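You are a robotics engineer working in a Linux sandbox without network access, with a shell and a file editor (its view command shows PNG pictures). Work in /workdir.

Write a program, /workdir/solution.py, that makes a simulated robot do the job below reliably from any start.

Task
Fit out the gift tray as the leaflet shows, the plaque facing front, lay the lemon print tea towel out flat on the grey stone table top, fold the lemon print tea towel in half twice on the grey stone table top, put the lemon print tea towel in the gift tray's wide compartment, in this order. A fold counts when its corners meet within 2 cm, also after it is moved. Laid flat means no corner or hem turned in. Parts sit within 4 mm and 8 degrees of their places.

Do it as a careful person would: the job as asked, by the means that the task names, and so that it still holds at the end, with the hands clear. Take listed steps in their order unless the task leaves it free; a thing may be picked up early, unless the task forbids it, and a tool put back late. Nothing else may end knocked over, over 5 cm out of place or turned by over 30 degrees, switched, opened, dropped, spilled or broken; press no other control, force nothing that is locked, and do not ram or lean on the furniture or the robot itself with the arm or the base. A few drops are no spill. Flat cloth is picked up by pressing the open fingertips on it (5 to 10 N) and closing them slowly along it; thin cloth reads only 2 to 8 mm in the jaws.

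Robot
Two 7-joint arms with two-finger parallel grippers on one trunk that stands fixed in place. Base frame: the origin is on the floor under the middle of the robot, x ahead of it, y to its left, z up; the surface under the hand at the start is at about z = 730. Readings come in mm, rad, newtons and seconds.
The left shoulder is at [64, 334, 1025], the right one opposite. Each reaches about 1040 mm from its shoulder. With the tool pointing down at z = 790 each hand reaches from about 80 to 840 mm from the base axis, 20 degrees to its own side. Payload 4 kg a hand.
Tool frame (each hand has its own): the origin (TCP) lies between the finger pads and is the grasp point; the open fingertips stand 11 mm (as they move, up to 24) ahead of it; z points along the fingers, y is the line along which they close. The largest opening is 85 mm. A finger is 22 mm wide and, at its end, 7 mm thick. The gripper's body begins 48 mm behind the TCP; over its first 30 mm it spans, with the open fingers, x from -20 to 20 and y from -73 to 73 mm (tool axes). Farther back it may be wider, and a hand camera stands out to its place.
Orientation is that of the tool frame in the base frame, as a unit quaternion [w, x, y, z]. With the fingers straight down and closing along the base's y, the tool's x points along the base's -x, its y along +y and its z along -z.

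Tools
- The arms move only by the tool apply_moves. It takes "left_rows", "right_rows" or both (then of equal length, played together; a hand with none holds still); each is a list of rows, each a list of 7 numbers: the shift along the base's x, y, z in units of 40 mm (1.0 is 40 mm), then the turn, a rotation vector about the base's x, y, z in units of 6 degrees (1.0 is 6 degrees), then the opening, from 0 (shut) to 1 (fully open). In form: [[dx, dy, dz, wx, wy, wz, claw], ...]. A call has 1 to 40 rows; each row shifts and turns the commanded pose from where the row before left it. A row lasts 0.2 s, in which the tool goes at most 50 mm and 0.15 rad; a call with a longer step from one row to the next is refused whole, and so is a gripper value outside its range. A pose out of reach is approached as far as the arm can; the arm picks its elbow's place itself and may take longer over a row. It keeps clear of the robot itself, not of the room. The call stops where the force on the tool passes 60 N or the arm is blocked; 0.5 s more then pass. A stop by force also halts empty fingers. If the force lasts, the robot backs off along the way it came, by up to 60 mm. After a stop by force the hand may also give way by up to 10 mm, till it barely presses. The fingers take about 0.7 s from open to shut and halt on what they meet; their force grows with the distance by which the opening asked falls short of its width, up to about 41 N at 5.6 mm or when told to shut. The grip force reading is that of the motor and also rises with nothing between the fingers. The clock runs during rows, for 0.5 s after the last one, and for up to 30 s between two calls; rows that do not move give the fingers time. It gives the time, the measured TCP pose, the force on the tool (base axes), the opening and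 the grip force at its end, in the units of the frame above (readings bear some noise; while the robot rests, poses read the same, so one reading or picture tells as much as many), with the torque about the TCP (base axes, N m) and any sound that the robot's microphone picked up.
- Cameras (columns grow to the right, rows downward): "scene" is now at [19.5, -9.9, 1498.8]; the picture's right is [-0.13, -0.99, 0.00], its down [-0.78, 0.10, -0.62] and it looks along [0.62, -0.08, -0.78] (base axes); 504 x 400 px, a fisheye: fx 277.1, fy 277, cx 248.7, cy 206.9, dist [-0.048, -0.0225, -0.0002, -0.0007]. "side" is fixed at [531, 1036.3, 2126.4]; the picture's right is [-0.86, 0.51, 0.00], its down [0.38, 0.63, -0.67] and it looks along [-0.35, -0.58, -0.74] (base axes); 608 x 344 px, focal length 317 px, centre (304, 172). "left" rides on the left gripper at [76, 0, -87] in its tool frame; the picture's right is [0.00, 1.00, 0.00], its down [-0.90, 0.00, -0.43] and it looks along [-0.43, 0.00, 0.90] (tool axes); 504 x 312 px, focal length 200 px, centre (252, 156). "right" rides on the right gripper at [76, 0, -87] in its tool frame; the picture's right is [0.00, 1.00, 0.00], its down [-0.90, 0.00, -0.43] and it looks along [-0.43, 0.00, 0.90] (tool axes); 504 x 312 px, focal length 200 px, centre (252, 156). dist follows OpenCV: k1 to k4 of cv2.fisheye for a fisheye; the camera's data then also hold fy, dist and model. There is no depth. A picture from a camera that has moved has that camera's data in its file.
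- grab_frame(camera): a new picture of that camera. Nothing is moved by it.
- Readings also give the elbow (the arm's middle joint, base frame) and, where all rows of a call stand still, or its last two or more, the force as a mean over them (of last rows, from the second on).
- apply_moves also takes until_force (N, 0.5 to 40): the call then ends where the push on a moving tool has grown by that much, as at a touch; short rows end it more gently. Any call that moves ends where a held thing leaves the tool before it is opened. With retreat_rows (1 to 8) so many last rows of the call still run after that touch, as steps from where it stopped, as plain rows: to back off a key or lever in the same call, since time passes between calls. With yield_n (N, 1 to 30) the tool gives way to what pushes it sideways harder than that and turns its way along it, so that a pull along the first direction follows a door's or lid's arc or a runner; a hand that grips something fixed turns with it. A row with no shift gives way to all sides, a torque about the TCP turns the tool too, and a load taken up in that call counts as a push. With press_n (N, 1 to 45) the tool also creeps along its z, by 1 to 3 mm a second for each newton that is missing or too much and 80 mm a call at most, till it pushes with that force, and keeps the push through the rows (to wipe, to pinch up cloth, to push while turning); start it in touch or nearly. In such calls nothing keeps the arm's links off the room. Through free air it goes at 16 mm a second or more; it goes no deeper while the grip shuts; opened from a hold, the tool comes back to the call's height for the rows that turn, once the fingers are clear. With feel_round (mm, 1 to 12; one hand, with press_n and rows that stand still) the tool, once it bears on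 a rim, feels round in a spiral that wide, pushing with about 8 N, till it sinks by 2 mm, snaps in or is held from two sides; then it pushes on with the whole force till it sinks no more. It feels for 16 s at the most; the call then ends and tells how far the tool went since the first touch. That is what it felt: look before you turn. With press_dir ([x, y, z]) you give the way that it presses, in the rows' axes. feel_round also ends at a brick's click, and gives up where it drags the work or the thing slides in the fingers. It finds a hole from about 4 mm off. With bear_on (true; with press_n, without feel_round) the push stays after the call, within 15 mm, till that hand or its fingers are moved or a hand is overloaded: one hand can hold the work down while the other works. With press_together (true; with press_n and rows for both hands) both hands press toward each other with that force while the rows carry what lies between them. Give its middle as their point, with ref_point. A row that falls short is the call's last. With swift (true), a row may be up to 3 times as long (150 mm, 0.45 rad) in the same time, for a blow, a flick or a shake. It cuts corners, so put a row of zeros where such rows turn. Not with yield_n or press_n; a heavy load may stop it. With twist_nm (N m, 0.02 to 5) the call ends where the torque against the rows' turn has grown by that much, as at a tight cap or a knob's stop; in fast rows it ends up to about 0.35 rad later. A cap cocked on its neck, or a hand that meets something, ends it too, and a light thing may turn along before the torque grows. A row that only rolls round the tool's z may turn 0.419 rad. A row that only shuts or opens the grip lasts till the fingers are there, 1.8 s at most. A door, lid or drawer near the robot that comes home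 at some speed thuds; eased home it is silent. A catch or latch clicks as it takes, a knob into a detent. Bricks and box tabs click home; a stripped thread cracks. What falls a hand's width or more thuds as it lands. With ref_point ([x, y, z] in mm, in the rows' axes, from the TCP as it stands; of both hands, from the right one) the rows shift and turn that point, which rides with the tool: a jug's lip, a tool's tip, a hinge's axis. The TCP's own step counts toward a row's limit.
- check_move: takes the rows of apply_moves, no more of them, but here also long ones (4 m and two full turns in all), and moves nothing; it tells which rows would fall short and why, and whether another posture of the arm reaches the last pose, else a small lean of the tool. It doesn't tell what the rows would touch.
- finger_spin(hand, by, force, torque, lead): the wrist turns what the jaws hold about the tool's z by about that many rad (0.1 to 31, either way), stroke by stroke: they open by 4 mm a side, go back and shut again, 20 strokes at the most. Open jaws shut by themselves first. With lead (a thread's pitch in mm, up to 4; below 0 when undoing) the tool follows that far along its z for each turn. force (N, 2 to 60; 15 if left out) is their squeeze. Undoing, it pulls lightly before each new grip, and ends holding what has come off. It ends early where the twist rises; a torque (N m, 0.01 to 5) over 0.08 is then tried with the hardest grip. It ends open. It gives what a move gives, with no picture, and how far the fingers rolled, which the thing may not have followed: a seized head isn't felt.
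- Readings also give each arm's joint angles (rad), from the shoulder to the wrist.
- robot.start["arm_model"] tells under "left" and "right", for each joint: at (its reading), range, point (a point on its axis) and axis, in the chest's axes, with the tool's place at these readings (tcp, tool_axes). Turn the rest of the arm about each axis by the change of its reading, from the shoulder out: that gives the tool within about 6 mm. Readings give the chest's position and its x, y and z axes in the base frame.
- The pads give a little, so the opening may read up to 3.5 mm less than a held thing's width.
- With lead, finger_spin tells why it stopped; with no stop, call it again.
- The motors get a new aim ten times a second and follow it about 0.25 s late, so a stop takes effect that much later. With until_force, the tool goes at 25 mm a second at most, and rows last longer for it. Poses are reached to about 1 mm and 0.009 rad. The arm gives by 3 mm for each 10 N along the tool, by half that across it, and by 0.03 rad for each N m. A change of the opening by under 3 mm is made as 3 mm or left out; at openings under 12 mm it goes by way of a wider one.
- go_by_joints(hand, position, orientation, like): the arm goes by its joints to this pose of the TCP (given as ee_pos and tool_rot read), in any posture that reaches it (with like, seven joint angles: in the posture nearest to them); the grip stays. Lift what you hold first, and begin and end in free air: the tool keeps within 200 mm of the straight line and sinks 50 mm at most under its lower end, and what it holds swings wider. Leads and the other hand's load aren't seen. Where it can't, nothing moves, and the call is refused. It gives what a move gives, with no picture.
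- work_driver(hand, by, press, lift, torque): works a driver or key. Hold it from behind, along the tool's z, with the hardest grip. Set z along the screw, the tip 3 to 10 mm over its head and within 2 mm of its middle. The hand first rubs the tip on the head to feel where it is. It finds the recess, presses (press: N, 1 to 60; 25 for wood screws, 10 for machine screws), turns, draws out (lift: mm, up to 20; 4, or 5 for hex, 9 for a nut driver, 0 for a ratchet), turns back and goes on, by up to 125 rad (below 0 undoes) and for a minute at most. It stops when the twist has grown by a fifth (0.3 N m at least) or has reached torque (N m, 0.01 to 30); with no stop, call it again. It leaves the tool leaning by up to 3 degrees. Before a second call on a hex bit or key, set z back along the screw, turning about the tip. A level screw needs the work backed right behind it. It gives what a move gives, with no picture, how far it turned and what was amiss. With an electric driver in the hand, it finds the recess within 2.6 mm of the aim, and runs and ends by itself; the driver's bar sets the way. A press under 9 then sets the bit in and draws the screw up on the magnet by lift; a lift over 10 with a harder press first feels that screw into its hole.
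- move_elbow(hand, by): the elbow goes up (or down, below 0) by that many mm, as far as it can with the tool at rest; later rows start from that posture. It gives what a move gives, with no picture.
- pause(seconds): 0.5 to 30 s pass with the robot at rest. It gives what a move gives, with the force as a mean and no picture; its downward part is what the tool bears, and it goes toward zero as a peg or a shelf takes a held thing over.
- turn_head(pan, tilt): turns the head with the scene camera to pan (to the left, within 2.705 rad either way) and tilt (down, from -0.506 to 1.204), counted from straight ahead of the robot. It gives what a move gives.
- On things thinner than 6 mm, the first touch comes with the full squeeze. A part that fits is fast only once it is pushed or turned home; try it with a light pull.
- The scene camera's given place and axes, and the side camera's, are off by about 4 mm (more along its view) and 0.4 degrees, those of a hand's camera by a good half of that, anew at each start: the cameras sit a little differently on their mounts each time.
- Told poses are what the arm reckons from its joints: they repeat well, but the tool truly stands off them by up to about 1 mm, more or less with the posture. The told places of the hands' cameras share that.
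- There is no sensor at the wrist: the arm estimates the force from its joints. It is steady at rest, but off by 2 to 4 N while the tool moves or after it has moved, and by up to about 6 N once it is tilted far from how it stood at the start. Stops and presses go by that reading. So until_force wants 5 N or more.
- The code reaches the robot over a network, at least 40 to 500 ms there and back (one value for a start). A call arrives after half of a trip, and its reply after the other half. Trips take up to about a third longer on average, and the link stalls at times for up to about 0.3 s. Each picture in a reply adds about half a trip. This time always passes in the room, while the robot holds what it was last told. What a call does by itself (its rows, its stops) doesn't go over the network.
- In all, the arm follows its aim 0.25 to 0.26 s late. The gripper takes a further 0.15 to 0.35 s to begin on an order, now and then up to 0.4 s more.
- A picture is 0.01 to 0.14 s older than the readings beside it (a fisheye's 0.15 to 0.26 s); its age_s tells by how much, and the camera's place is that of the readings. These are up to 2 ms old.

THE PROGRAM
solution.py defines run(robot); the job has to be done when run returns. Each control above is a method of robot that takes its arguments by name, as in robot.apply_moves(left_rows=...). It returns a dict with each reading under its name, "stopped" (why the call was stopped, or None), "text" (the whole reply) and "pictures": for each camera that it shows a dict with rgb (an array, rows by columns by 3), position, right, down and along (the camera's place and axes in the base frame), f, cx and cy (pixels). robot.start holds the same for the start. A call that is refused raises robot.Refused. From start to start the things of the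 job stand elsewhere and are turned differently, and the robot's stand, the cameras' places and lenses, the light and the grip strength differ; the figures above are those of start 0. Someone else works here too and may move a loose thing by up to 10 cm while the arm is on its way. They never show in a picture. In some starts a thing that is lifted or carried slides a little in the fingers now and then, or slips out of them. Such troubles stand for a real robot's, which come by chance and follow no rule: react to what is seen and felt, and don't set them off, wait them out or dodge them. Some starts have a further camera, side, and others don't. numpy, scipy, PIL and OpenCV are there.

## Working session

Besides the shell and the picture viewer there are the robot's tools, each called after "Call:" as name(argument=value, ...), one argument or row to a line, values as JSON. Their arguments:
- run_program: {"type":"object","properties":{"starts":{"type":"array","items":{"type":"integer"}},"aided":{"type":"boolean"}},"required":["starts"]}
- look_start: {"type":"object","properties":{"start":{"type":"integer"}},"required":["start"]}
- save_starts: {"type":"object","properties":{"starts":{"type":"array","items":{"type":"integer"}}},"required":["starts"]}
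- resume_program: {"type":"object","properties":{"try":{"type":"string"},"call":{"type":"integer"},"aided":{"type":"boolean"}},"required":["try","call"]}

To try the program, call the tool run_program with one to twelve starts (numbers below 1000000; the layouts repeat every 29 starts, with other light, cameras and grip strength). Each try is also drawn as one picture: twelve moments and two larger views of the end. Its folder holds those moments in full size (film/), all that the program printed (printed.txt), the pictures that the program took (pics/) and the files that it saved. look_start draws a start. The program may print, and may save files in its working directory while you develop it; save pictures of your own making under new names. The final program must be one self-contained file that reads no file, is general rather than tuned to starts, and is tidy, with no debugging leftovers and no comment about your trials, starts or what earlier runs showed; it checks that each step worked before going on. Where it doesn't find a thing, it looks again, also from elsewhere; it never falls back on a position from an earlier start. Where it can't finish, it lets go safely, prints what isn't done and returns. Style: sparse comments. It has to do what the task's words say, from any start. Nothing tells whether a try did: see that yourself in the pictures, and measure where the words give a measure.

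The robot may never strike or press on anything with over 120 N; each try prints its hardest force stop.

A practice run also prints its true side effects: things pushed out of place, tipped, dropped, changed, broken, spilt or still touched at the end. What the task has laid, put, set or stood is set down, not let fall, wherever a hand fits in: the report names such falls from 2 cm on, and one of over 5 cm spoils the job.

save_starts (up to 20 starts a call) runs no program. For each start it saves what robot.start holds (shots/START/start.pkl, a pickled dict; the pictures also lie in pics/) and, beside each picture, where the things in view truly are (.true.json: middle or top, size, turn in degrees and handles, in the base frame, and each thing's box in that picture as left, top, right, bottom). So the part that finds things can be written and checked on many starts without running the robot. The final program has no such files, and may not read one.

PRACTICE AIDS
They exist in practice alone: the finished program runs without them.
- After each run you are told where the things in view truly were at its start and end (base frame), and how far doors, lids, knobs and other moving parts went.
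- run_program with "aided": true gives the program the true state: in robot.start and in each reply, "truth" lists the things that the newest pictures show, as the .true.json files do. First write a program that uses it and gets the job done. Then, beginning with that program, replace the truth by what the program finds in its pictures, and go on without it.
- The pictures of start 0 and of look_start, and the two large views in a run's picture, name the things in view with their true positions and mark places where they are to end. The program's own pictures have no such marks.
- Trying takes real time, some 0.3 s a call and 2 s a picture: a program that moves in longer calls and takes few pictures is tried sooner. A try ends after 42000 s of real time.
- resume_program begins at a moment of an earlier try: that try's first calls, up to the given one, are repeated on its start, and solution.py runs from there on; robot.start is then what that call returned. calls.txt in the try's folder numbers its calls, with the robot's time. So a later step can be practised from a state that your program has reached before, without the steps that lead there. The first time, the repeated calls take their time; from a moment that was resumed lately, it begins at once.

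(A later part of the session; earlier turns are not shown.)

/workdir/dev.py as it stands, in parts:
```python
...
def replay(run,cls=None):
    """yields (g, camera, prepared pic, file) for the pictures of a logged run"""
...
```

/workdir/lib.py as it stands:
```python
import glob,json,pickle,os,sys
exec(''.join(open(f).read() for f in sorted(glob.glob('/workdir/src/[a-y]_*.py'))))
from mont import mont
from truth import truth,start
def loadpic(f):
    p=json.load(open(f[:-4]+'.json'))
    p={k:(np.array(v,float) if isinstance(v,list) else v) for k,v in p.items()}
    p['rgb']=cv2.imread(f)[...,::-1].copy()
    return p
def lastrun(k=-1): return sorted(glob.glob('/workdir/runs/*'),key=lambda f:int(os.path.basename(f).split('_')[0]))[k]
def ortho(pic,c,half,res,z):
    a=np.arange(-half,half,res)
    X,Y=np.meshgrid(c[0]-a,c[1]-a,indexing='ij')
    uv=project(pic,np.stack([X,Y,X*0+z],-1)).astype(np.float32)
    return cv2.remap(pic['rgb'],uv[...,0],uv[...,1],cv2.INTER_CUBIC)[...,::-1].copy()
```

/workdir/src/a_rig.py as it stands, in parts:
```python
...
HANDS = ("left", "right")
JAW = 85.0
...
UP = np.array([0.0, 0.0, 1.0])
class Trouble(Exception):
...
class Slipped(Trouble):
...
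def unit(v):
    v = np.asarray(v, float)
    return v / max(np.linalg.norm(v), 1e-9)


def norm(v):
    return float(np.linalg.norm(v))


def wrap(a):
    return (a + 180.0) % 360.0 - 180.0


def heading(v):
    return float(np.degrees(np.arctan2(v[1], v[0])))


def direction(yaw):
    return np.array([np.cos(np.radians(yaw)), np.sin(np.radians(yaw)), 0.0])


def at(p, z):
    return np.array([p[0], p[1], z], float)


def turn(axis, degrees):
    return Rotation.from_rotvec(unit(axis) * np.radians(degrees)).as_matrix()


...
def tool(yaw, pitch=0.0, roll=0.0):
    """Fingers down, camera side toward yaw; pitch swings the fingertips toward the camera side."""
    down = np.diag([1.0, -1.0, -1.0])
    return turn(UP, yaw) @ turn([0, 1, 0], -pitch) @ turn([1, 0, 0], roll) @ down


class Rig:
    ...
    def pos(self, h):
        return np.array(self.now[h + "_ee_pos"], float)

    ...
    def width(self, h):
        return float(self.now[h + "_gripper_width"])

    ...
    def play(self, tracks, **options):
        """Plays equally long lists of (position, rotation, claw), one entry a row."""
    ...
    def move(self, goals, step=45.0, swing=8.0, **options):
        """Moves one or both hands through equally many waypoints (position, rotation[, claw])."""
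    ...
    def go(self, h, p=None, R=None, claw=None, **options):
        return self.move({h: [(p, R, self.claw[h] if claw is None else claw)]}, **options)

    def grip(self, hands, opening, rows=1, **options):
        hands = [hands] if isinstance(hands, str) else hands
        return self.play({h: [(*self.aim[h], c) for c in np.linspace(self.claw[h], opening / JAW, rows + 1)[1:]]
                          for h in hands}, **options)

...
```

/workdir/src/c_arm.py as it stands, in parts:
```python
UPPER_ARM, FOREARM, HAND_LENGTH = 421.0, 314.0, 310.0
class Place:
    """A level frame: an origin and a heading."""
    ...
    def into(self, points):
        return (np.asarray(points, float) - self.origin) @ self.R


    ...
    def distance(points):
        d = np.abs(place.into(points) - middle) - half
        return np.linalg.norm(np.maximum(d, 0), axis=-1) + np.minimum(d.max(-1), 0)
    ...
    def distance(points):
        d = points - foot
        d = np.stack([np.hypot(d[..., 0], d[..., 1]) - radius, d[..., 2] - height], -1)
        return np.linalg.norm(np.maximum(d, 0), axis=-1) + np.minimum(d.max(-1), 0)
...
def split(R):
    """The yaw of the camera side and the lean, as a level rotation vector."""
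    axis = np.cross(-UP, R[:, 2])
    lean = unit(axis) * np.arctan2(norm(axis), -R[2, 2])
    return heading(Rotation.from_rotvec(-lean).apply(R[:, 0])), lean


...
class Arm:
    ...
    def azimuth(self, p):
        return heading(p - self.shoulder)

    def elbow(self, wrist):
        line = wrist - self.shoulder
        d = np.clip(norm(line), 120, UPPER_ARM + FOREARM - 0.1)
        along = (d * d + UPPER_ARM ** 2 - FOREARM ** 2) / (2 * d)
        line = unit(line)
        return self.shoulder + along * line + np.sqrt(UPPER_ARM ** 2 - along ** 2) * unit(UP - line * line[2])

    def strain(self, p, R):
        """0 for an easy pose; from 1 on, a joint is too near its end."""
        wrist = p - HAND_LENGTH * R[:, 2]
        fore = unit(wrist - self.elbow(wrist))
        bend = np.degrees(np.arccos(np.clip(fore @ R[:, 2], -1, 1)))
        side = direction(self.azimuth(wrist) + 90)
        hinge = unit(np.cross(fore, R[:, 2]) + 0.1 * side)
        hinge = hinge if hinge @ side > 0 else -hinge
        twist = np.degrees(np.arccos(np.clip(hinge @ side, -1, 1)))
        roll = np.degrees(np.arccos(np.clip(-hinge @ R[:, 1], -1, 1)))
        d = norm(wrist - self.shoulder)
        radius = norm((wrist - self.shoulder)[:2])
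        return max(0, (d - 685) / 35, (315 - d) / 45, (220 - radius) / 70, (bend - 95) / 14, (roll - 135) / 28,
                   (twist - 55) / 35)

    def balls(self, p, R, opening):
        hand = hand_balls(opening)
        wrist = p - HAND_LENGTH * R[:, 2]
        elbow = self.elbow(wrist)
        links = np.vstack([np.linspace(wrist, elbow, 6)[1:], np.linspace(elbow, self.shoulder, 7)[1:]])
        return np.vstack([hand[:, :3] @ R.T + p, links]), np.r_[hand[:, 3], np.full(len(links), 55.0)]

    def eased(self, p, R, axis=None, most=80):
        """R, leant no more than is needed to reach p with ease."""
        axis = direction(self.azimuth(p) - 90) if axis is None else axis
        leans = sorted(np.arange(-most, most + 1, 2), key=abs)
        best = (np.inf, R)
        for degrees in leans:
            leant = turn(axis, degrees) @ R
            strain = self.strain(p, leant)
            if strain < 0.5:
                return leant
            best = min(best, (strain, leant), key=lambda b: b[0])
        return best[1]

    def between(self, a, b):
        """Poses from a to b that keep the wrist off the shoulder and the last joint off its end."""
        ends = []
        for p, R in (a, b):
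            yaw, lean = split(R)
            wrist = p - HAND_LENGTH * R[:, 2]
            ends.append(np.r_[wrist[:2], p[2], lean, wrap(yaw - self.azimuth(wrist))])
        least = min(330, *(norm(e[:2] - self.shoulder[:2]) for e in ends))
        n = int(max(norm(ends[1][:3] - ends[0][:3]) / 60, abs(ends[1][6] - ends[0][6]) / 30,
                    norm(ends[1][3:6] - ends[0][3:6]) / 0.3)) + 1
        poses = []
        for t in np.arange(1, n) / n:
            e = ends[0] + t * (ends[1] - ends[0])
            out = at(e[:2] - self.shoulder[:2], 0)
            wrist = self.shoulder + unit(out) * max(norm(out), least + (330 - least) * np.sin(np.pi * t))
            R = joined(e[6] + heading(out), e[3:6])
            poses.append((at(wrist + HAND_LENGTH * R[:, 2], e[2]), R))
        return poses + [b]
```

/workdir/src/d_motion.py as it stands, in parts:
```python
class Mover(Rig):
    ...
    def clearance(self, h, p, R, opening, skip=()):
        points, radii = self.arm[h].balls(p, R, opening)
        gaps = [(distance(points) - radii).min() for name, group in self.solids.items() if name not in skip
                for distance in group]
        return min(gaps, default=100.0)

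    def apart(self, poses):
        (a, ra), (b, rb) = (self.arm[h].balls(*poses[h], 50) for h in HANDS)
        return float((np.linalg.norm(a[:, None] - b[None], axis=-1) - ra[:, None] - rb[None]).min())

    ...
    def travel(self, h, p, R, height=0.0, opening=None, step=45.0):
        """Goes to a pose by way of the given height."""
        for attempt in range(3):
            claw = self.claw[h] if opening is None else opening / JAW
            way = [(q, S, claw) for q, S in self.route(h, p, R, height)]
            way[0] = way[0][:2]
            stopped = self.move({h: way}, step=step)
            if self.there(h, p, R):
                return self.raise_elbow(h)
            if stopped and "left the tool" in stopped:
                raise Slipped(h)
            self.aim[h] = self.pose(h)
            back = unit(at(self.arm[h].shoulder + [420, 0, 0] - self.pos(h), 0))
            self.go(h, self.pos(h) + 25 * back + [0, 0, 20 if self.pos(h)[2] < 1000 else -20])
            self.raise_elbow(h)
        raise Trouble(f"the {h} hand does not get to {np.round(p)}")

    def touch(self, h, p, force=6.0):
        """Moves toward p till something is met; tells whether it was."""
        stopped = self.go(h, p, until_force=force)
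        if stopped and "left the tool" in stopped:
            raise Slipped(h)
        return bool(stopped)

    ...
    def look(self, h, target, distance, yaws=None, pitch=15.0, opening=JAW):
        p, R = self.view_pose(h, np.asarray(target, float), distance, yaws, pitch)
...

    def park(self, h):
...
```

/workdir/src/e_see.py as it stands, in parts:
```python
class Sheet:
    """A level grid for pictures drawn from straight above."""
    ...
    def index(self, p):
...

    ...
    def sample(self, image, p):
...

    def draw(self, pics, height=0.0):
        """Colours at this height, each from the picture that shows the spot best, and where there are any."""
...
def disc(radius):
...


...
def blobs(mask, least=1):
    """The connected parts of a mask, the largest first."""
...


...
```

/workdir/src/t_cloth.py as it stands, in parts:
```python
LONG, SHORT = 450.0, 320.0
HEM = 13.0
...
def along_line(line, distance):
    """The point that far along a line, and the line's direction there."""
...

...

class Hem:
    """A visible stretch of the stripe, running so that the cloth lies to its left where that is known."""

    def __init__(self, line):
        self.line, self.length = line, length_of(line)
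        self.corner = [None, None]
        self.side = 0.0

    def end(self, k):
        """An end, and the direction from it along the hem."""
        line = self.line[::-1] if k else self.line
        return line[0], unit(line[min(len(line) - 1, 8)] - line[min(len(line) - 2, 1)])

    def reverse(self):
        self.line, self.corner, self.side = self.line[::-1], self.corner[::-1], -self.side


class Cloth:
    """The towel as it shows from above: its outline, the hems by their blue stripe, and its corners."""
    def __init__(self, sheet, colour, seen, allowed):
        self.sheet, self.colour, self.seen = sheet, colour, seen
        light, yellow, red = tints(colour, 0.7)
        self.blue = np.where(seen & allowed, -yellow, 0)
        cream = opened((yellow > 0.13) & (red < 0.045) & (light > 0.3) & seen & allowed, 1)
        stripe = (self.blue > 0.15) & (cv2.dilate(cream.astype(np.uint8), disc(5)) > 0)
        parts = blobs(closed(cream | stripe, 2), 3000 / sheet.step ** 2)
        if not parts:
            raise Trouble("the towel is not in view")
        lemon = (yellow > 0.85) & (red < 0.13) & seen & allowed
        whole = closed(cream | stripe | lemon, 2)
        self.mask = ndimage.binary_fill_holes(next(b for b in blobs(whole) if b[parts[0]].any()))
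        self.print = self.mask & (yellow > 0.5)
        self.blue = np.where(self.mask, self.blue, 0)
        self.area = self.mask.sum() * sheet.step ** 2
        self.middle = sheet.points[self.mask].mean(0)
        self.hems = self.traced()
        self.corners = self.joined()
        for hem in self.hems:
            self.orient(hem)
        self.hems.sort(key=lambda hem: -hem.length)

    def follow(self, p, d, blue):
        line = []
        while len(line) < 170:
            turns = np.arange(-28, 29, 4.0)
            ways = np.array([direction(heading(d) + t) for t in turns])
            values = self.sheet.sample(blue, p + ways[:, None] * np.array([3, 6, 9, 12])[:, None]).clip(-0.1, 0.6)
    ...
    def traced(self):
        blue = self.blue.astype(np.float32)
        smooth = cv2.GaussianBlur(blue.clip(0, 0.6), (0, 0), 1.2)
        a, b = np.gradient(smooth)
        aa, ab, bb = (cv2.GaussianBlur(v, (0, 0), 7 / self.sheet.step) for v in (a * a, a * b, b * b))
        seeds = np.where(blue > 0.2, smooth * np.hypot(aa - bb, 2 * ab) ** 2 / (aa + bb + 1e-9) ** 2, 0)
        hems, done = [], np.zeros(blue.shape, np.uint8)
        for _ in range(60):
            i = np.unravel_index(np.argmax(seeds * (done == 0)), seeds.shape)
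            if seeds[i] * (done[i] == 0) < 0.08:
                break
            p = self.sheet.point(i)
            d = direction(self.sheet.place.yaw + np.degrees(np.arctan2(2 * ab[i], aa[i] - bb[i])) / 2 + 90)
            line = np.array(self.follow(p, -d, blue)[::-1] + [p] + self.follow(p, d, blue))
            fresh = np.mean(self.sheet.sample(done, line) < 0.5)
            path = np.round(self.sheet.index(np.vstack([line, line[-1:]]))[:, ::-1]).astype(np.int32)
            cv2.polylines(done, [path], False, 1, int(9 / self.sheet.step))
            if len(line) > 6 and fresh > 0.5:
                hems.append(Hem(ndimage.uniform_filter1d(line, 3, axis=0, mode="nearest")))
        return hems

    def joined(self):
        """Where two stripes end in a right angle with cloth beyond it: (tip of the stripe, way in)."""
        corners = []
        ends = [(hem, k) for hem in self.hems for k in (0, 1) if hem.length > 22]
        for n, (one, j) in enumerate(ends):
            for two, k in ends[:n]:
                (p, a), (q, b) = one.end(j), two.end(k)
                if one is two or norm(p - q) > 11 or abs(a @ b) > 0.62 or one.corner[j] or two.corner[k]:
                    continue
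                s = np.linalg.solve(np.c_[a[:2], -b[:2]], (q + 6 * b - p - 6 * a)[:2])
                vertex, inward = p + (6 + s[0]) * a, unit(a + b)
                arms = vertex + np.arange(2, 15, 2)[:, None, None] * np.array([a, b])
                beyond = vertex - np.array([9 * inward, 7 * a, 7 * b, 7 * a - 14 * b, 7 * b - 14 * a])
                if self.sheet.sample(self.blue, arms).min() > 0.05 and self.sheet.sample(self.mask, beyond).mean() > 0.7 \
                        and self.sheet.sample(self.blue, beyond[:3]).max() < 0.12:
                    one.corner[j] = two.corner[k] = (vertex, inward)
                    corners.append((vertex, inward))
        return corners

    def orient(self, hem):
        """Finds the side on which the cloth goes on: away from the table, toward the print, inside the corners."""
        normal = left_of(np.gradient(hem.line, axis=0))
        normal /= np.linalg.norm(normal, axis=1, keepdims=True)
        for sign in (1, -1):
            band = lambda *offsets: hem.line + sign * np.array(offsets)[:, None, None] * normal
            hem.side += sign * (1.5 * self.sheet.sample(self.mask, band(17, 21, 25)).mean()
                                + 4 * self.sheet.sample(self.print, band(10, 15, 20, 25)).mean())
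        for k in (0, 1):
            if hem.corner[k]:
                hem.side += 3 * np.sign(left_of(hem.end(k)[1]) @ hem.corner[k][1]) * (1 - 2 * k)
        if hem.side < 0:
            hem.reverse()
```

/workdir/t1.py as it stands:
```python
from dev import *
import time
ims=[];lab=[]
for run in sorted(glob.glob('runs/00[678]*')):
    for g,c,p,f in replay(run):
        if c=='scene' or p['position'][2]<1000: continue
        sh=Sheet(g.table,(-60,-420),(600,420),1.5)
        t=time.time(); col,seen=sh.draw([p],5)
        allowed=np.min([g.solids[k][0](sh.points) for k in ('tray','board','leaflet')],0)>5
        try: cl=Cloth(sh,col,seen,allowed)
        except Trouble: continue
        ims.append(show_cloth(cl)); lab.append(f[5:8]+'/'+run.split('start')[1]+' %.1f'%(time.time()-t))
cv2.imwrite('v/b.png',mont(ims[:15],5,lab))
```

View /workdir/v/b.png

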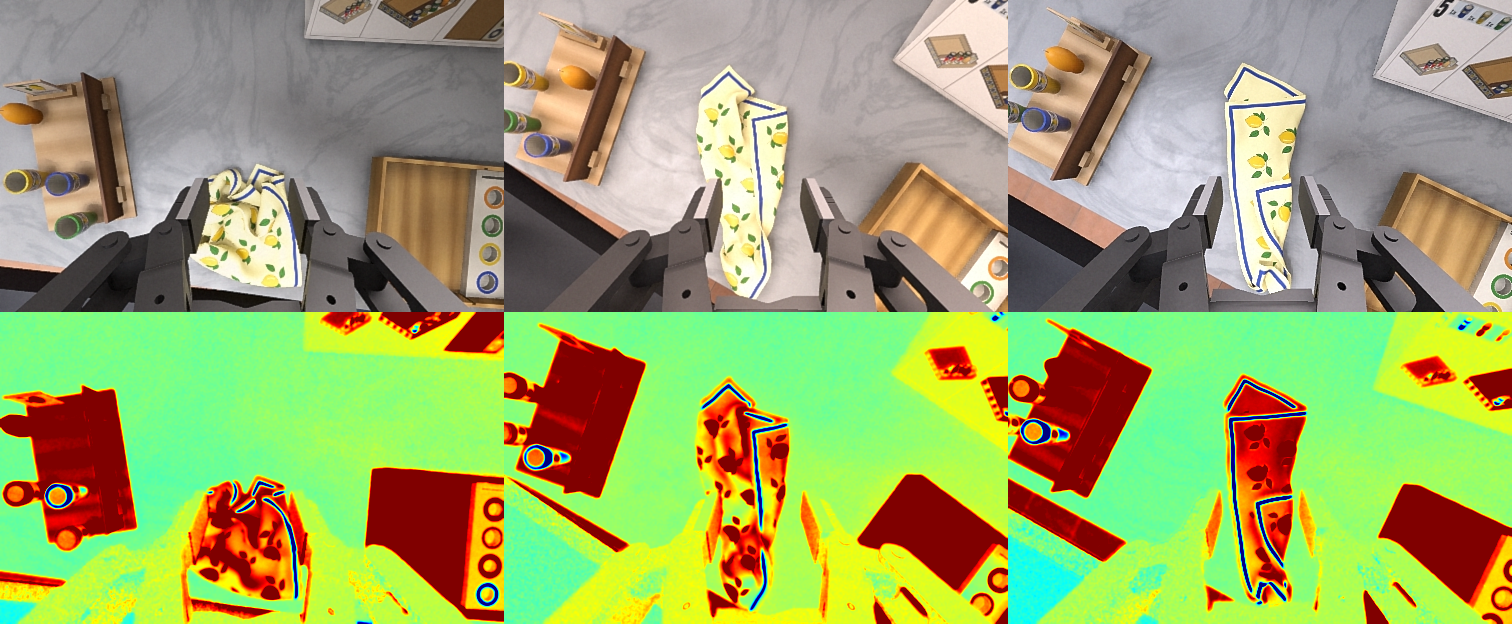

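```bash
cd /workdir; python3 - <<'E'
s=open('src/t_cloth.py').read()
s=s.replace('''class Hem:''','''def smooth_parts(line):
    """A line cut at its kinks."""
    if len(line) < 9:
        return [line]
    a, b = line[4:-4] - line[:-8], line[8:] - line[4:-4]
    bend = (a * b).sum(1) / (np.linalg.norm(a, axis=1) * np.linalg.norm(b, axis=1) + 1e-9)
    k = int(np.argmin(bend))
    return [line] if bend[k] > 0.72 else smooth_parts(line[:k + 5]) + smooth_parts(line[k + 4:])


def unburnt(pic):
    """The picture with cream put back where it is too bright for the camera."""
    colour = pic["colour"].copy()
    burnt = pic["rgb"][..., :2].min(-1) >= 249
    colour[burnt, :2] = np.maximum(colour[burnt, :2].max(1), 1.3 * colour[burnt, 2])[:, None]
    return dict(pic, colour=colour)


class Hem:''')
a=s.index("            fresh = np.mean"); b=s.index("        return hems")
s=s[:a]+'''            for part in smooth_parts(line):
                if len(part) > 6 and np.mean(self.sheet.sample(done, part) < 0.5) > 0.5:
                    hems.append(Hem(part))
                path = np.round(self.sheet.index(np.vstack([part, part[-1:]]))[:, ::-1]).astype(np.int32)
                cv2.polylines(done, [path], False, 1, int(8 / self.sheet.step))
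'''+s[b:]
s=s.replace("lemon = (yellow > 0.85) & (red < 0.13)","lemon = (yellow > 0.3) & (red < 0.03 + 0.08 * yellow)")
open('src/t_cloth.py','w').write(s)
E
sed -i 's/sh.draw(\[p\],5)/sh.draw([unburnt(p)],5)/; s/ims\[:15\],5,lab/ims[4:19],5,lab[4:]/' t1.py; python3 t1.py | grep -v leaflet
```

```text
(no output)
```

View /workdir/v/b.png

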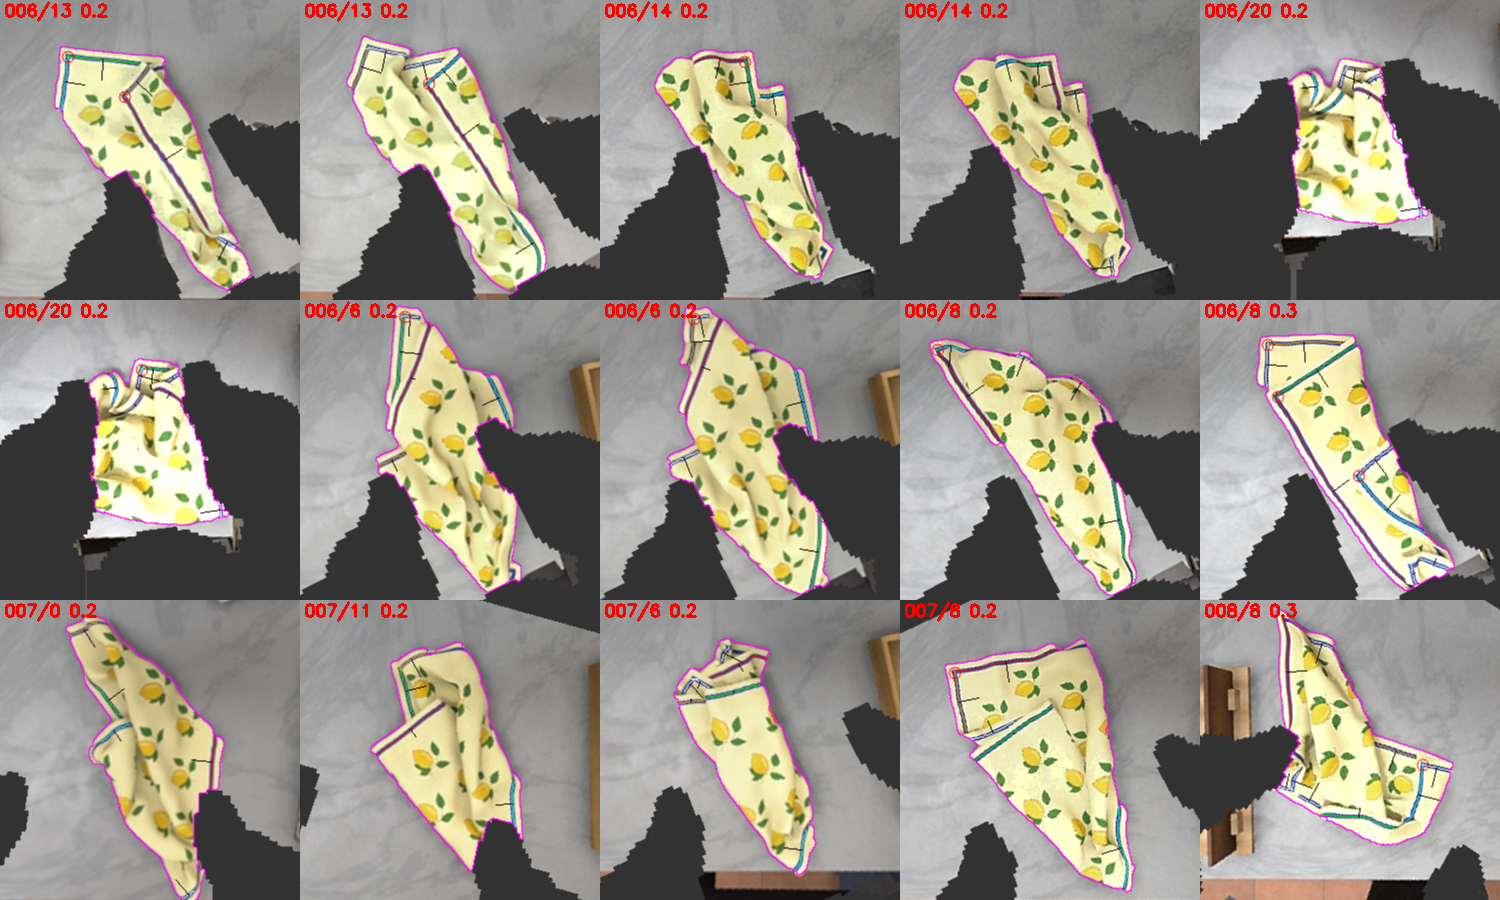

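```bash
cd /workdir; python3 - <<'E'
s=open('src/t_cloth.py').read()
a=s.index("    def joined(self):"); b=s.index("    def orient(self, hem):")
s=s[:a]+'''    def corner_at(self, p, a):
        """If a second stripe leaves this end squarely, with plain cloth beyond both: their vertex and the way in."""
        best = (0.1, None)
        for angle in np.r_[-125:-50:7, 55:130:7]:
            b = direction(heading(a) + angle)
            vertices = p + np.arange(-7, 9.0)[:, None] * a
            arms = self.sheet.sample(self.blue, vertices[:, None] + np.arange(4, 21, 2.0)[:, None] * b).clip(-1, 0.7)
            score = (arms.mean(1) + arms.min(1)) / 2 * (arms.min(1) > 0.05)
            best = max(best, (score.max(), (vertices[score.argmax()], b)), key=lambda o: o[0])
        if best[1] is None:
            return None
        vertex, b = best[1]
        beyond = vertex - np.array([6.5 * (a + b), 8 * a, 8 * b, 7 * a - 14 * b, 7 * b - 14 * a])
        plain = self.sheet.sample(self.blue, beyond[:3]).max() < 0.08
        unbroken = self.sheet.sample(self.blue, vertex + np.arange(1, 12, 2.0)[:, None] * a).min() > 0.05
        if plain and unbroken and self.sheet.sample(self.mask, beyond).mean() > 0.7:
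            return vertex, unit(a + b)

'''+s[b:]
s=s.replace('''        self.corners = self.joined()
        for hem in self.hems:
            self.orient(hem)
        self.hems.sort(key=lambda hem: -hem.length)
''','''        self.hems.sort(key=lambda hem: -hem.length)
        self.corners = []
        for hem in self.hems:
            hem.corner = [self.corner_at(*hem.end(k)) for k in (0, 1)]
            self.corners += [c for c in hem.corner if c and all(norm(c[0] - o[0]) > 9 for o in self.corners)]
            self.orient(hem)
''')
open('src/t_cloth.py','w').write(s)

s=open('src/c_arm.py').read()
a=s.index("    def elbow(self, wrist):"); b=s.index("    def balls(")
s=s[:a]+'''    def elbow(self, wrist):
        line = wrist - self.shoulder
        d = np.clip(np.linalg.norm(line, axis=-1, keepdims=True), 120, UPPER_ARM + FOREARM - 0.1)
        along = (d * d + UPPER_ARM ** 2 - FOREARM ** 2) / (2 * d)
        line = unit(line)
        return self.shoulder + along * line + np.sqrt(UPPER_ARM ** 2 - along ** 2) * unit(UP - line * line[..., 2:])

    def strain(self, p, R):
        """0 for an easy pose; from 1 on, a joint is too near its end. Takes arrays of poses too."""
        angle = lambda a, b: np.degrees(np.arccos(np.clip((a * b).sum(-1), -1, 1)))
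        wrist = p - HAND_LENGTH * R[..., 2]
        out = wrist - self.shoulder
        fore, side = unit(wrist - self.elbow(wrist)), unit(np.cross(UP, out))
        hinge = unit(np.cross(fore, R[..., 2]) + 0.1 * side)
        hinge = hinge * np.where((hinge * side).sum(-1, keepdims=True) > 0, 1, -1)
        d, radius = np.linalg.norm(out, axis=-1), np.linalg.norm(out[..., :2], axis=-1)
        return np.max([0 * d, (d - 685) / 35, (315 - d) / 45, (220 - radius) / 70, (angle(fore, R[..., 2]) - 95) / 14,
                       (angle(-hinge, R[..., 1]) - 135) / 28, (angle(hinge, side) - 55) / 35], axis=0)

'''+s[b:]
a=s.index("    def eased("); b=s.index("    def between(")
s=s[:a]+'''    def eased(self, point, R, ahead=0.0, axis=None, most=76):
        """The pose that puts a point this far ahead of the TCP in its place, leant from R no more than is needed."""
        axis = direction(self.azimuth(point) - 90) if axis is None else axis
        leans = np.arange(-most, most + 1, 2.0)
        Rs = Rotation.from_rotvec(np.radians(leans)[:, None] * axis).as_matrix() @ R
        ps = point - ahead * Rs[..., 2]
        k = np.argmin(np.maximum(self.strain(ps, Rs), 0.5) + np.abs(leans) / 2000)
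        return ps[k], Rs[k]

'''+s[b:]
open('src/c_arm.py','w').write(s)

s=open('src/a_rig.py').read()
s=s.replace("return v / max(np.linalg.norm(v), 1e-9)","return v / np.maximum(np.linalg.norm(v, axis=-1, keepdims=True), 1e-9)")
open('src/a_rig.py','w').write(s)
E
cat > src/u_towel.py <<'E'


TIP = 23.0
PINCH = 44.0


class Spot:
    """A place to pinch: where, the heading of the hem there, and the headings that the ridge may have."""

    def __init__(self, hem, k):
        self.line = hem.line[::-1] if k else hem.line
        self.corner, self.sense = hem.corner[k], 1 - 2 * k
        self.arc = 20.0 if self.corner else min(38.0, hem.length / 2)
        self.on, self.away = along_line(self.line, self.arc)
        self.hem = heading(self.sense * self.away)
        self.sure = abs(hem.side) > 0.25

    def options(self):
        """(penalty, ridge's heading, point, how much hem lies beyond the other hand's side of the jaws)."""
        inward = direction(self.hem + 90)
        if not self.corner:
            for skew in (0, -20, 20, -40, 40):
                c, s = np.cos(np.radians(skew)), abs(np.sin(np.radians(skew)))
                depth = (29 * s + 11 * c + 6 - HEM) * self.sure
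                yield abs(skew) / 50, self.hem + 90 + skew, self.on + depth * inward, self.arc + c * PINCH / 2
            return
        vertex, way_in = self.corner
        other = unit(2 * (way_in @ self.away) * way_in - self.away)
        for skew in range(-75, 91, 15):
            ridge = direction(heading(way_in) + skew)
            c, s = abs(ridge @ inward), abs(ridge @ self.away)
            along, depth = 29 * c + 11 * s + 4 - HEM, 29 * s + 11 * c + 4 - HEM
            yield (skew / 60) ** 2, heading(ridge), vertex + along * self.away + depth * other, along + c * PINCH / 2


class Laundry(Seer):
    """Spreads and folds the towel."""

    bed = None

    def floor(self):
        return self.table.origin[2]

    def room(self, points):
        """How far these points of the table lie from the things on it and from its front edge."""
        points = at(points, self.floor() + 2) if np.ndim(points) == 1 else points
        gaps = [distance(points) for group in self.solids.values() for distance in group]
        return np.min(gaps + [self.table.into(points)[..., 0]], axis=0)

    def choose_bed(self):
        """The place where the spread towel has most room and both hands reach it; its long side runs across."""
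        a, b = np.meshgrid(np.linspace(-0.5, 0.5, 9), np.linspace(-0.5, 0.5, 13))
        rim = np.stack([a * SHORT, b * LONG, 0 * a + 2], -1)[np.maximum(abs(a), abs(b)) > 0.49]
        u, v = np.meshgrid(np.arange(180, 351, 10.0), np.arange(-120, 121, 5.0))
        middles, best = self.table.out(np.stack([u, v, 0 * u], -1).reshape(-1, 3)), (-np.inf, None)
        for yaw in self.table.yaw + np.arange(-25, 26, 5):
            R = turn(UP, yaw)
            score = np.minimum(self.room(middles[:, None] + rim @ R.T).min(1), 25)
            for h, side in zip(HANDS, (1, -1)):
                far = middles + R @ [SHORT / 2, side * LONG / 2, 0] - self.arm[h].shoulder
                score -= np.maximum(np.linalg.norm(far[:, :2], axis=1) - 690, 0) ** 2 / 2500
            score -= abs(yaw - self.table.yaw) / 10 + np.abs(u.ravel() - 230) / 40
            best = max(best, (score.max(), Place(middles[score.argmax()], yaw)), key=lambda o: o[0])
        self.bed = best[1]

    def survey(self, target=None, distance=400.0):
        """Looks at the towel from above, from further places too if some of it is hidden."""
        self.park("left")
        sheet = Sheet(self.table, (-40, -440), (620, 440), 1.5)
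        allowed = (self.room(sheet.points + 2 * UP) > 0) | (self.table.into(sheet.points)[..., 0] < 1)
        target, pics, cloth = self.bed.origin if target is None else target, [], None
        for attempt in range(4):
            pics.append(unburnt(self.look("right", target, distance, self.bed.yaw + np.array([0, -15, 15]))))
            try:
                cloth = Cloth(sheet, *sheet.draw(pics, 4), allowed)
            except Trouble:
                target = self.bed.out([0, 220 * (-1) ** attempt, 0])
                continue
            hidden = (cv2.dilate(cloth.mask.astype(np.uint8), disc(4)) > 0) & ~cloth.seen
            if hidden.sum() < 25:
                break
            target = sheet.points[blobs(hidden)[0]].mean(0)
        if cloth is None:
            raise Trouble("the towel is not found")
        return cloth

    def holding(self, h, tip, yaw, level=False):
        """The pose with the fingertips at a point; level keeps both tips equally high."""
        R = tool(yaw)
        p, R = self.arm[h].eased(tip, R, TIP, R[:, 1] if level else None, 50 if level else 76)
        low = p[2] + TIP * R[2, 2] - 11 * abs(R[2, 0]) - self.floor()
        return p + max(0, -low) * UP, R

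    def pinch_cost(self, h, tip, yaw, opening=PINCH):
        p, R = self.holding(h, at(tip, self.floor()), yaw, True)
        if R[2, 0] < -0.5:
            return np.inf, (p, R)
        return self.cost(h, p, R, opening, room=15) + 3 * (1 + R[2, 2]), (p, R)

    def pinch(self, h, pose, opening=PINCH, force=7.0):
        """Pinches the cloth under this pose; gives the thickness between the jaws."""
        p, R = pose
        self.travel(h, p + 28 * UP, R, self.floor() + 110, opening)
        self.touch(h, p - 14 * UP)
        self.grip(h, 0, rows=3, press_n=force)
        return self.width(h)

    def let_go(self, hands, opening=PINCH, force=0.0):
        """Opens at the table, smoothing the ridge out if a force is given, and lifts clear."""
        if force:
            self.play({h: [(*self.aim[h], 0.0)] * 2 for h in hands}, press_n=force)
        self.grip(hands, opening, rows=3, **({"press_n": force} if force else {}))
        self.move({h: [(self.aim[h][0] + rise * UP, None) for rise in (15, 90)] for h in hands}, step=25)

    def carry(self, ways, step=30.0):
        """Moves fingertips that hold cloth through lists of (point, yaw)."""
        goals = {h: [self.holding(h, tip, yaw, tip[2] < self.floor() + 12) for tip, yaw in way] for h, way in ways.items()}
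        stopped = self.move(goals, step=step)
        if stopped and "left the tool" in stopped or min(self.width(h) for h in ways) < 0.4:
            raise Slipped("the towel slips out of the fingers")
        if stopped:
            raise Trouble("the arms do not get through with the towel: " + stopped)

    def tip(self, h):
        p, R = self.aim[h]
        return p + TIP * R[:, 2]

    def drape(self, end, hang, lead=45.0):
        """(ahead, height) for fingertips that lay down what hangs this far under them and stop at end."""
        start = end - hang - lead
        return [(start, hang + 22), (start + 0.8 * lead, hang - 22), (end - 0.5 * hang, 0.48 * hang), (end - 45, 36),
                (end - 12, 14), (end, 5)]

    def two_hand_ways(self, tips, yaws, turns, span, lay, path):
        """From the pinches up to the hang and down along the path; the hands' line turns and stretches on the way."""
        line, middle = tips["left"] - tips["right"], at(tips["left"] + tips["right"], 2 * self.floor()) / 2
        now = wrap(heading(line) - 90)
        then = wrap(lay.yaw) if abs(wrap(lay.yaw)) < 90 else wrap(lay.yaw + 180)
        top, ways = lay.out([path[0][0], 0, path[0][1]]), {h: [] for h in HANDS}
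        for t, rise in ((0, 0.2), (0.25, 0.55), (0.5, 0.8), (0.75, 0.95), (1, 1)):
            centre = at(middle + t * (top - middle), self.floor() + rise * path[0][1])
            half = (norm(line[:2]) + t * t * (span - norm(line[:2]))) / 2 * direction(90 + now + t * (then - now))
            for h, side in zip(HANDS, (1, -1)):
                ways[h].append((centre + side * half, yaws[h] + t * turns[h]))
        for ahead, height in path[1:]:
            for h, side in zip(HANDS, (1, -1)):
                ways[h].append((lay.out([ahead, 0, height]) + side * span / 2 * direction(90 + then), yaws[h] + turns[h]))
        return ways

    def way_cost(self, ways):
        poses = {h: [self.holding(h, tip, yaw, tip[2] < self.floor() + 12) for tip, yaw in way] for h, way in ways.items()}
        cost = max(self.cost(h, p, R, 10, room=15) + 1 + R[2, 2] for h in ways for p, R in poses[h])
        if len(ways) > 1 and cost < np.inf:
            gap = min(self.apart(dict(zip(ways, pair))) for pair in zip(*poses.values()))
            cost += np.inf if gap < 12 else max(0, 1 - gap / 50)
        return cost

    def spread_plans(self, hem):
        """Ways to take a hem at both ends and lay the towel out from it: (cost, poses to pinch at, ways)."""
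        spots = [Spot(hem, k) for k in (0, 1)]
        long = hem.length > SHORT + 10
        length = LONG - 2 * HEM - 6 if long and all(hem.corner) and hem.length > LONG - 70 else hem.length - 4
        hang = (SHORT if long else LONG) - 35
        for order, yaw in ((("right", "left"), self.bed.yaw), (("left", "right"), self.bed.yaw + 180)):
            ends = dict(zip(order, spots))
            chord = wrap(heading(ends["left"].on - ends["right"].on) - 90)
            if abs(chord) > 125:
                continue
            lay = Place(self.bed.origin, yaw)
            shift = 0 if long else (250 - self.table.into(self.bed.origin)[0]) * np.sign(direction(yaw)[0])
            path = self.drape((hang - 35) / 2 + shift, hang)
            picks = {}
            for h, spot in ends.items():
                swing = wrap(self.bed.yaw) - chord
                swing += wrap(yaw + 90 - spot.hem - swing)
                last = lay.out([path[-1][0], 0, 0]) + (1 if h == "left" else -1) * (length - 80) / 2 * self.bed.R[:, 1]
                options = []
                for penalty, ridge, point, used in spot.options():
                    for facing in (ridge, ridge + 180):
                        ends_off = [wrap(facing - self.arm[h].azimuth(point)), wrap(facing + swing - self.arm[h].azimuth(last))]
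                        if max(np.abs(ends_off)) < 150 and abs(ends_off[1] - ends_off[0] - swing) < 180:
                            cost, pose = self.pinch_cost(h, point, facing)
                            cost += penalty + min(self.pinch_cost(h, last, facing + swing, 20)[0], 4) / 2
                            options.append((cost + max(np.abs(ends_off)) / 300, point, facing, swing, used, pose))
                picks[h] = sorted((o for o in options if o[0] < np.inf), key=lambda o: o[0])[:4]
            pairs = sorted(((a, b) for a in picks["left"] for b in picks["right"]), key=lambda o: o[0][0] + o[1][0])
            pairs = [pair for pair in pairs if self.apart({h: o[5] for h, o in zip(HANDS, pair)}) > 20]
            for pair in pairs[:3]:
                tips, yaws, turns, used, poses = ({h: o[i] for h, o in zip(HANDS, pair)} for i in range(1, 6))
                ways = self.two_hand_ways(tips, yaws, turns, length - sum(used.values()), lay, path)
                cost = pair[0][0] + pair[1][0] + self.way_cost(ways)
                if cost < np.inf:
                    yield cost, poses, ways
                    break

    def take(self, poses, opening=PINCH):
        """Pinches with each hand; tells whether all hold."""
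        for h, pose in poses.items():
            if self.pinch(h, pose, opening) < 1.3:
                self.let_go([o for o in poses if self.width(o) < 20], opening)
                return False
        return True

    def spread_by_hem(self, cloth):
        plans = []
        for hem in [hem for hem in cloth.hems if hem.length > 175][:4]:
            worth = hem.length / 60 + 1.5 * sum(map(bool, hem.corner))
            if not plans or worth - 1 > max(plan[0] for plan in plans):
                plans += [(worth - cost, poses, ways) for cost, poses, ways in self.spread_plans(hem)]
        if not plans:
            return False
        _, poses, ways = max(plans, key=lambda plan: plan[0])
        if self.take({h: poses[h] for h in ("right", "left")}):
            self.carry(ways)
            self.let_go(HANDS, force=4)
        return True

    def spread_by_point(self, cloth):
        """Hangs the towel from a corner or a hem and draws it out across the bed."""
        options = []
        for hem in cloth.hems[:8]:
            for k in (0, 1):
                spot = Spot(hem, k)
                if hem.length < (30 if spot.corner else 60):
                    continue
                worth = 3 * bool(spot.corner) + min(hem.length, 200) / 150 + norm(spot.on - cloth.middle) / 150
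                for penalty, ridge, point, _ in spot.options():
                    if penalty < 0.5:
                        facing = ridge + 180 * (abs(wrap(ridge - self.arm["right"].azimuth(point))) > 90)
                        cost, pose = self.pinch_cost("right", point, facing)
                        options.append((cost + penalty - worth, point, pose))
        if not options:
            point = cloth.middle
            options = [(0, point, self.pinch_cost("right", point, self.arm["right"].azimuth(point))[1])]
        _, point, pose = min(options, key=lambda o: o[0])
        if not self.take({"right": pose}, 50):
            return
        best = (np.inf, None)
        for first, last in (((90, 190), (-110, -170)), ((-110, -170), (90, 190)), ((-90, 190), (110, -170))):
            a, b = self.bed.out([*first, 0]), self.bed.out([*last, 0])
            path = [(point, 250), (a, 560), (a, 490), (a + 0.2 * (b - a), 400), (a + 0.85 * (b - a), 110), (b, 30), (b, 5)]
            way = [(at(q, self.floor() + z), self.arm["right"].azimuth(q)) for q, z in path]
            best = min(best, (self.way_cost({"right": way}), way), key=lambda o: o[0])
        self.carry({"right": best[1] or way}, 36)
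        self.let_go(["right"], 50, force=4)

    def lies_flat(self, cloth):
        hems = [hem for hem in cloth.hems if all(hem.corner)]
        lengths = sorted(hem.length + 2 * HEM for hem in hems)[-4:]
        return len(lengths) == 4 and min(np.divide(lengths, [SHORT, SHORT, LONG, LONG])) > 0.93 \
            and cloth.area > 0.9 * LONG * SHORT

    def spread(self, tries=8):
        for attempt in range(tries):
            cloth = self.survey()
            if self.lies_flat(cloth):
                return cloth
            try:
                if not self.spread_by_hem(cloth):
                    self.spread_by_point(cloth)
            except Trouble:
                self.put_down()
        raise Trouble("the towel does not come to lie flat")

    def put_down(self):
        """Sets down on the bed whatever cloth a hand still holds."""
        for h in HANDS:
            self.aim[h] = self.pose(h)
        for h in sorted(HANDS, key=self.width):
            if 0.4 < self.width(h) < 20:
                spot = self.bed.out([0, 110 if h == "left" else -110, 25])
                self.travel(h, *self.holding(h, spot, self.arm[h].azimuth(spot)), self.pos(h)[2], step=30)
                self.let_go([h])
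            elif self.pos(h)[2] < 900:
                self.let_go([h])
            self.park(h)
E
sed -i 's/ims\[4:19\],5,lab\[4:\]/ims[4:14],5,lab[4:]/' t1.py
python3 - <<'E' | grep -v leaflet
from dev import *
import time
for run in sorted(glob.glob('runs/00[67]*')):
    for g,c,p,f in replay(run,Laundry):
        if c=='scene' or p['position'][2]<1000: continue
        t=time.time()
        if g.bed is None: g.choose_bed(); print(run,g.table.into(g.bed.origin).round(),round(g.bed.yaw-g.table.yaw),round(time.time()-t,2))
        sh=Sheet(g.table,(-60,-420),(600,420),1.5)
        col,seen=sh.draw([unburnt(p)],5)
        try: cl=Cloth(sh,col,seen,g.room(sh.points)>0)
        except Trouble: continue
        t=time.time()
        print(len(cl.corners),[(round(h.length),[round(float(q[0]),1) for q in g.spread_plans(h)]) for h in cl.hems if h.length>150],round(time.time()-t,2))
E
```

```text
runs/006_start0 [320.  15.   0.] 20 0.18
2 [(225, [2.1])] 0.05
1 [(231, [2.4])] 0.06
runs/006_start11 [230.  30.   0.] 10 0.18
2 [] 0.0
0 [(270, [])] 0.13
runs/006_start13 [340.  15.   0.] 0 0.18
2 [(234, [])] 0.09
2 [(195, [])] 0.04
runs/006_start14 [230.  10.   0.] 0 0.19
1 [] 0.0
1 [] 0.0
runs/006_start20 [280. -10.   0.] 5 0.18
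1 [] 0.0
1 [] 0.0
runs/006_start6 [230.  15.   0.] 0 0.19
1 [(171, [])] 0.05
1 [(153, [])] 0.05
runs/006_start8 [230. -10.   0.] 0 0.19
1 [(171, [])] 0.04
5 [(342, [0.7])] 0.06
runs/007_start0 [320.  15.   0.] 20 0.17
0 [] 0.0
runs/007_start11 [230.  30.   0.] 10 0.18
1 [] 0.0
runs/007_start6 [230.  15.   0.] 0 0.16
1 [] 0.0
runs/007_start8 [230. -10.   0.] 0 0.17
1 [(165, [])] 0.04
```

```bash
cd /workdir; python3 - <<'E' | grep -v leaflet
from dev import *
import time
def wc(self,ways):
    poses = {h: [self.holding(h, tip, yaw, tip[2] < self.floor() + 12) for tip, yaw in way] for h, way in ways.items()}
    for h in ways: print('   ',h,[(round(float(self.arm[h].strain(p,R)),1),round(self.clearance(h,p,R,10))) for p,R in poses[h]], [round(w[1]) for w in ways[h][:5:4]])
    print('   ',[round(self.apart(dict(zip(ways, pair)))) for pair in zip(*poses.values())]); return 1
Laundry.way_cost=wc
ap=Laundry.apart
for run in ['runs/006_start13','runs/006_start11','runs/006_start6']:
    for g,c,p,f in replay(run,Laundry):
        if c=='scene' or p['position'][2]<1000: continue
        if g.bed is None: g.choose_bed()
        sh=Sheet(g.table,(-60,-420),(600,420),1.5)
        col,seen=sh.draw([unburnt(p)],5)
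        cl=Cloth(sh,col,seen,g.room(sh.points)>0)
        for h in cl.hems:
            if h.length>150:
                print(f,g.table.into(h.line[[0,-1]]).round()[:,:2].tolist()); list(g.spread_plans(h))
E
```

```text
runs/006_start13/pics/014_right.png [[301.0, 48.0], [103.0, -76.0]]
    left [(0.0, 228), (0.0, 207), (0.3, 250), (0.4, 265), (0.3, 265), (0.4, 250), (0.0, 256), (0.0, 147), (0.0, 133), (0.0, 126)] [-91, -33]
    right [(0.0, 163), (0.0, 251), (0.3, 228), (0.3, 196), (0.3, 184), (0.4, 158), (0.0, 199), (0.0, 137), (0.0, 128), (0.0, 127)] [-53, 5]
    [46, 44, 42, 49, 35, 28, 8, 8, 8, 8]
runs/006_start13/pics/027_right.png [[312.0, 37.0], [149.0, -69.0]]
runs/006_start11/pics/026_right.png [[381.0, 109.0], [152.0, -32.0]]
    left [(0.4, 226), (0.3, 318), (0.3, 384), (0.3, 438), (0.3, 459), (0.3, 419), (0.3, 242), (0.3, 105), (0.2, 90), (2.8, 124)] [-66, -175]
    right [(0.0, 220), (0.0, 331), (0.0, 332), (0.1, 332), (0.4, 332), (0.0, 332), (0.0, 250), (0.0, 185), (0.0, 192), (0.0, 196)] [116, 5]
    [45, 11, 4, -12, -20, 2, 43, 52, 56, 39]
    left [(0.3, 193), (0.3, 286), (0.3, 367), (0.4, 419), (0.3, 425), (0.3, 388), (0.3, 241), (0.2, 131), (0.3, 130), (0.5, 145)] [-84, -15]
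    right [(0.0, 215), (0.0, 289), (0.0, 332), (0.3, 332), (0.3, 332), (0.3, 332), (0.0, 254), (0.0, 140), (0.2, 125), (0.4, 119)] [-66, 5]
    [70, 81, 90, 84, 64, 68, 50, 29, 25, -40]
runs/006_start6/pics/014_right.png [[411.0, -5.0], [250.0, 50.0]]
runs/006_start6/pics/027_right.png [[430.0, 6.0], [287.0, 59.0]]
```

```bash
cd /workdir; python3 - <<'E'
s=open('src/u_towel.py').read()
a=s.index("    def holding("); b=s.index("    def pinch(self")
s=s[:a]+'''    def holding(self, h, tip, yaw, lean=(0, 0, 0), level=False):
        """The pose with the fingertips at a point; level keeps both tips equally high."""
        R = joined(yaw, lean)
        p, R = self.arm[h].eased(tip, R, TIP, R[:, 1] if level else None, 50 if level else 76)
        if not level and tip[2] < self.floor() + 12 and not np.any(lean):
            even = self.holding(h, tip, yaw, lean, True)
            if self.arm[h].strain(*even) < 0.8:
                return even
        low = p[2] + TIP * R[2, 2] - 11 * abs(R[2, 0]) - 7 * abs(R[2, 1]) - self.floor()
        return p + max(0, -low) * UP, R

    def pinch_cost(self, h, tip, yaw, opening=PINCH):
        p, R = self.holding(h, at(tip, self.floor()), yaw, level=True)
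        if R[2, 0] < -0.5:
            return np.inf, (p, R)
        return self.cost(h, p, R, opening, room=15) + 3 * (1 + R[2, 2]), (p, R)

    def aside(self, tip, other):
        """The lean that takes a hand away from the other one where they work close together."""
        line = at(other - tip, 0)
        return np.cross(unit(line), UP) * np.radians(np.clip((250 - norm(line)) / 5, 0, 26))

'''+s[b:]
s=s.replace('''        self.grip(h, 0, rows=3, press_n=force)''','''        self.grip(h, 0, rows=3, press_n=force, press_dir=DOWN)''')
s=s.replace('''        if force:
            self.play({h: [(*self.aim[h], 0.0)] * 2 for h in hands}, press_n=force)
        self.grip(hands, opening, rows=3, **({"press_n": force} if force else {}))
''','''        even = [h for h in hands if force and abs(self.aim[h][1][2, 1]) < 0.05]
        if even:
            claws = np.array([0, 0, 0, 0.33, 0.67, 1]) * opening / JAW
            self.play({h: [(*self.aim[h], c) for c in claws] for h in even}, press_n=force, press_dir=DOWN)
        if len(even) < len(hands):
            self.grip([h for h in hands if h not in even], opening, rows=2)
''')
s=s.replace("PINCH = 44.0\n","PINCH = 44.0\nDOWN = [0, 0, -1]\n")
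s=s.replace('''        goals = {h: [self.holding(h, tip, yaw, tip[2] < self.floor() + 12) for tip, yaw in way] for h, way in ways.items()}
        stopped = self.move(goals, step=step)
''','''        stopped = self.move(self.posed(ways), step=step)
''')
s=s.replace('''    def carry(self''','''    def posed(self, ways):
        if len(ways) == 1:
            return {h: [self.holding(h, *stop) for stop in way] for h, way in ways.items()}
        return {h: [self.holding(h, tip, yaw, self.aside(tip, other)) for (tip, yaw), (other, _) in zip(ways[h], ways[o])]
                for h, o in (HANDS, HANDS[::-1])}

    def carry(self''')
s=s.replace('''        poses = {h: [self.holding(h, tip, yaw, tip[2] < self.floor() + 12) for tip, yaw in way] for h, way in ways.items()}
''','''        poses = self.posed(ways)
''')
s=s.replace('''            pairs = [pair for pair in pairs if self.apart({h: o[5] for h, o in zip(HANDS, pair)}) > 20]
''','''            pairs = [(a, b) for a, b in pairs if self.apart({"left": a[5], "right": self.making_room(b[5], a[5])}) > 15]
''')
s=s.replace('''    def take(self, poses, opening=PINCH):
        """Pinches with each hand; tells whether all hold."""
        for h, pose in poses.items():
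''','''    def making_room(self, pose, other):
        """The right hand's pose after its pinch, leant out of the left hand's way."""
        tip, other = (p + TIP * R[:, 2] for p, R in (pose, other))
        lean = self.aside(tip, other)
        return self.holding("right", tip + 8 * UP, split(pose[1])[0], lean) if np.any(lean) else pose

    def take(self, poses, opening=PINCH):
        """Pinches with each hand; tells whether all hold."""
        for h, pose in sorted(poses.items(), reverse=True):
            if h == "left" and "right" in poses and norm(pose[0] - poses["right"][0]) < 250:
                self.go("right", *self.making_room(poses["right"], pose))
''')
s=s.replace('''if self.take({h: poses[h] for h in ("right", "left")}):''','''if self.take(poses):''')
s=s.replace('''            way = [(at(q, self.floor() + z), self.arm["right"].azimuth(q)) for q, z in path]
''','''            yaw = heading(b - a) + self.lay_turn
            yaw += 180 * (abs(wrap(yaw - self.arm["right"].azimuth((a + b) / 2))) > 90)
            way = [(at(q, self.floor() + z), yaw if z != 250 else split(pose[1])[0]) for q, z in path]
''')
s=s.replace("    bed = None\n","    bed = None\n    lay_turn = 90\n")
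s=s.replace("if hem.length > 175][:4]","if hem.length > 160][:4]")
open('src/u_towel.py','w').write(s)
E
python3 - <<'E' | grep -v leaflet
from dev import *
import time
for run in sorted(glob.glob('runs/00[67]*')):
    o=[]
    for g,c,p,f in replay(run,Laundry):
        if c=='scene' or p['position'][2]<1000: continue
        if g.bed is None: g.choose_bed()
        sh=Sheet(g.table,(-60,-420),(600,420),1.5)
        col,seen=sh.draw([unburnt(p)],5)
        try: cl=Cloth(sh,col,seen,g.room(sh.points)>0)
        except Trouble: continue
        o+=[(round(h.length),[round(float(q[0]),1) for q in g.spread_plans(h)]) for h in cl.hems if h.length>150]
    print(run,o)
E
```

```text
runs/006_start0 [(225, [1.6]), (231, [1.9])]
runs/006_start1 []
runs/006_start11 [(270, [2.6])]
runs/006_start13 [(234, [1.0]), (195, [1.2])]
runs/006_start14 []
runs/006_start20 []
runs/006_start6 [(171, []), (153, [])]
runs/006_start8 [(171, [1.5]), (342, [0.7])]
runs/007_start0 []
runs/007_start11 []
runs/007_start6 []
runs/007_start8 [(165, [2.1])]
```

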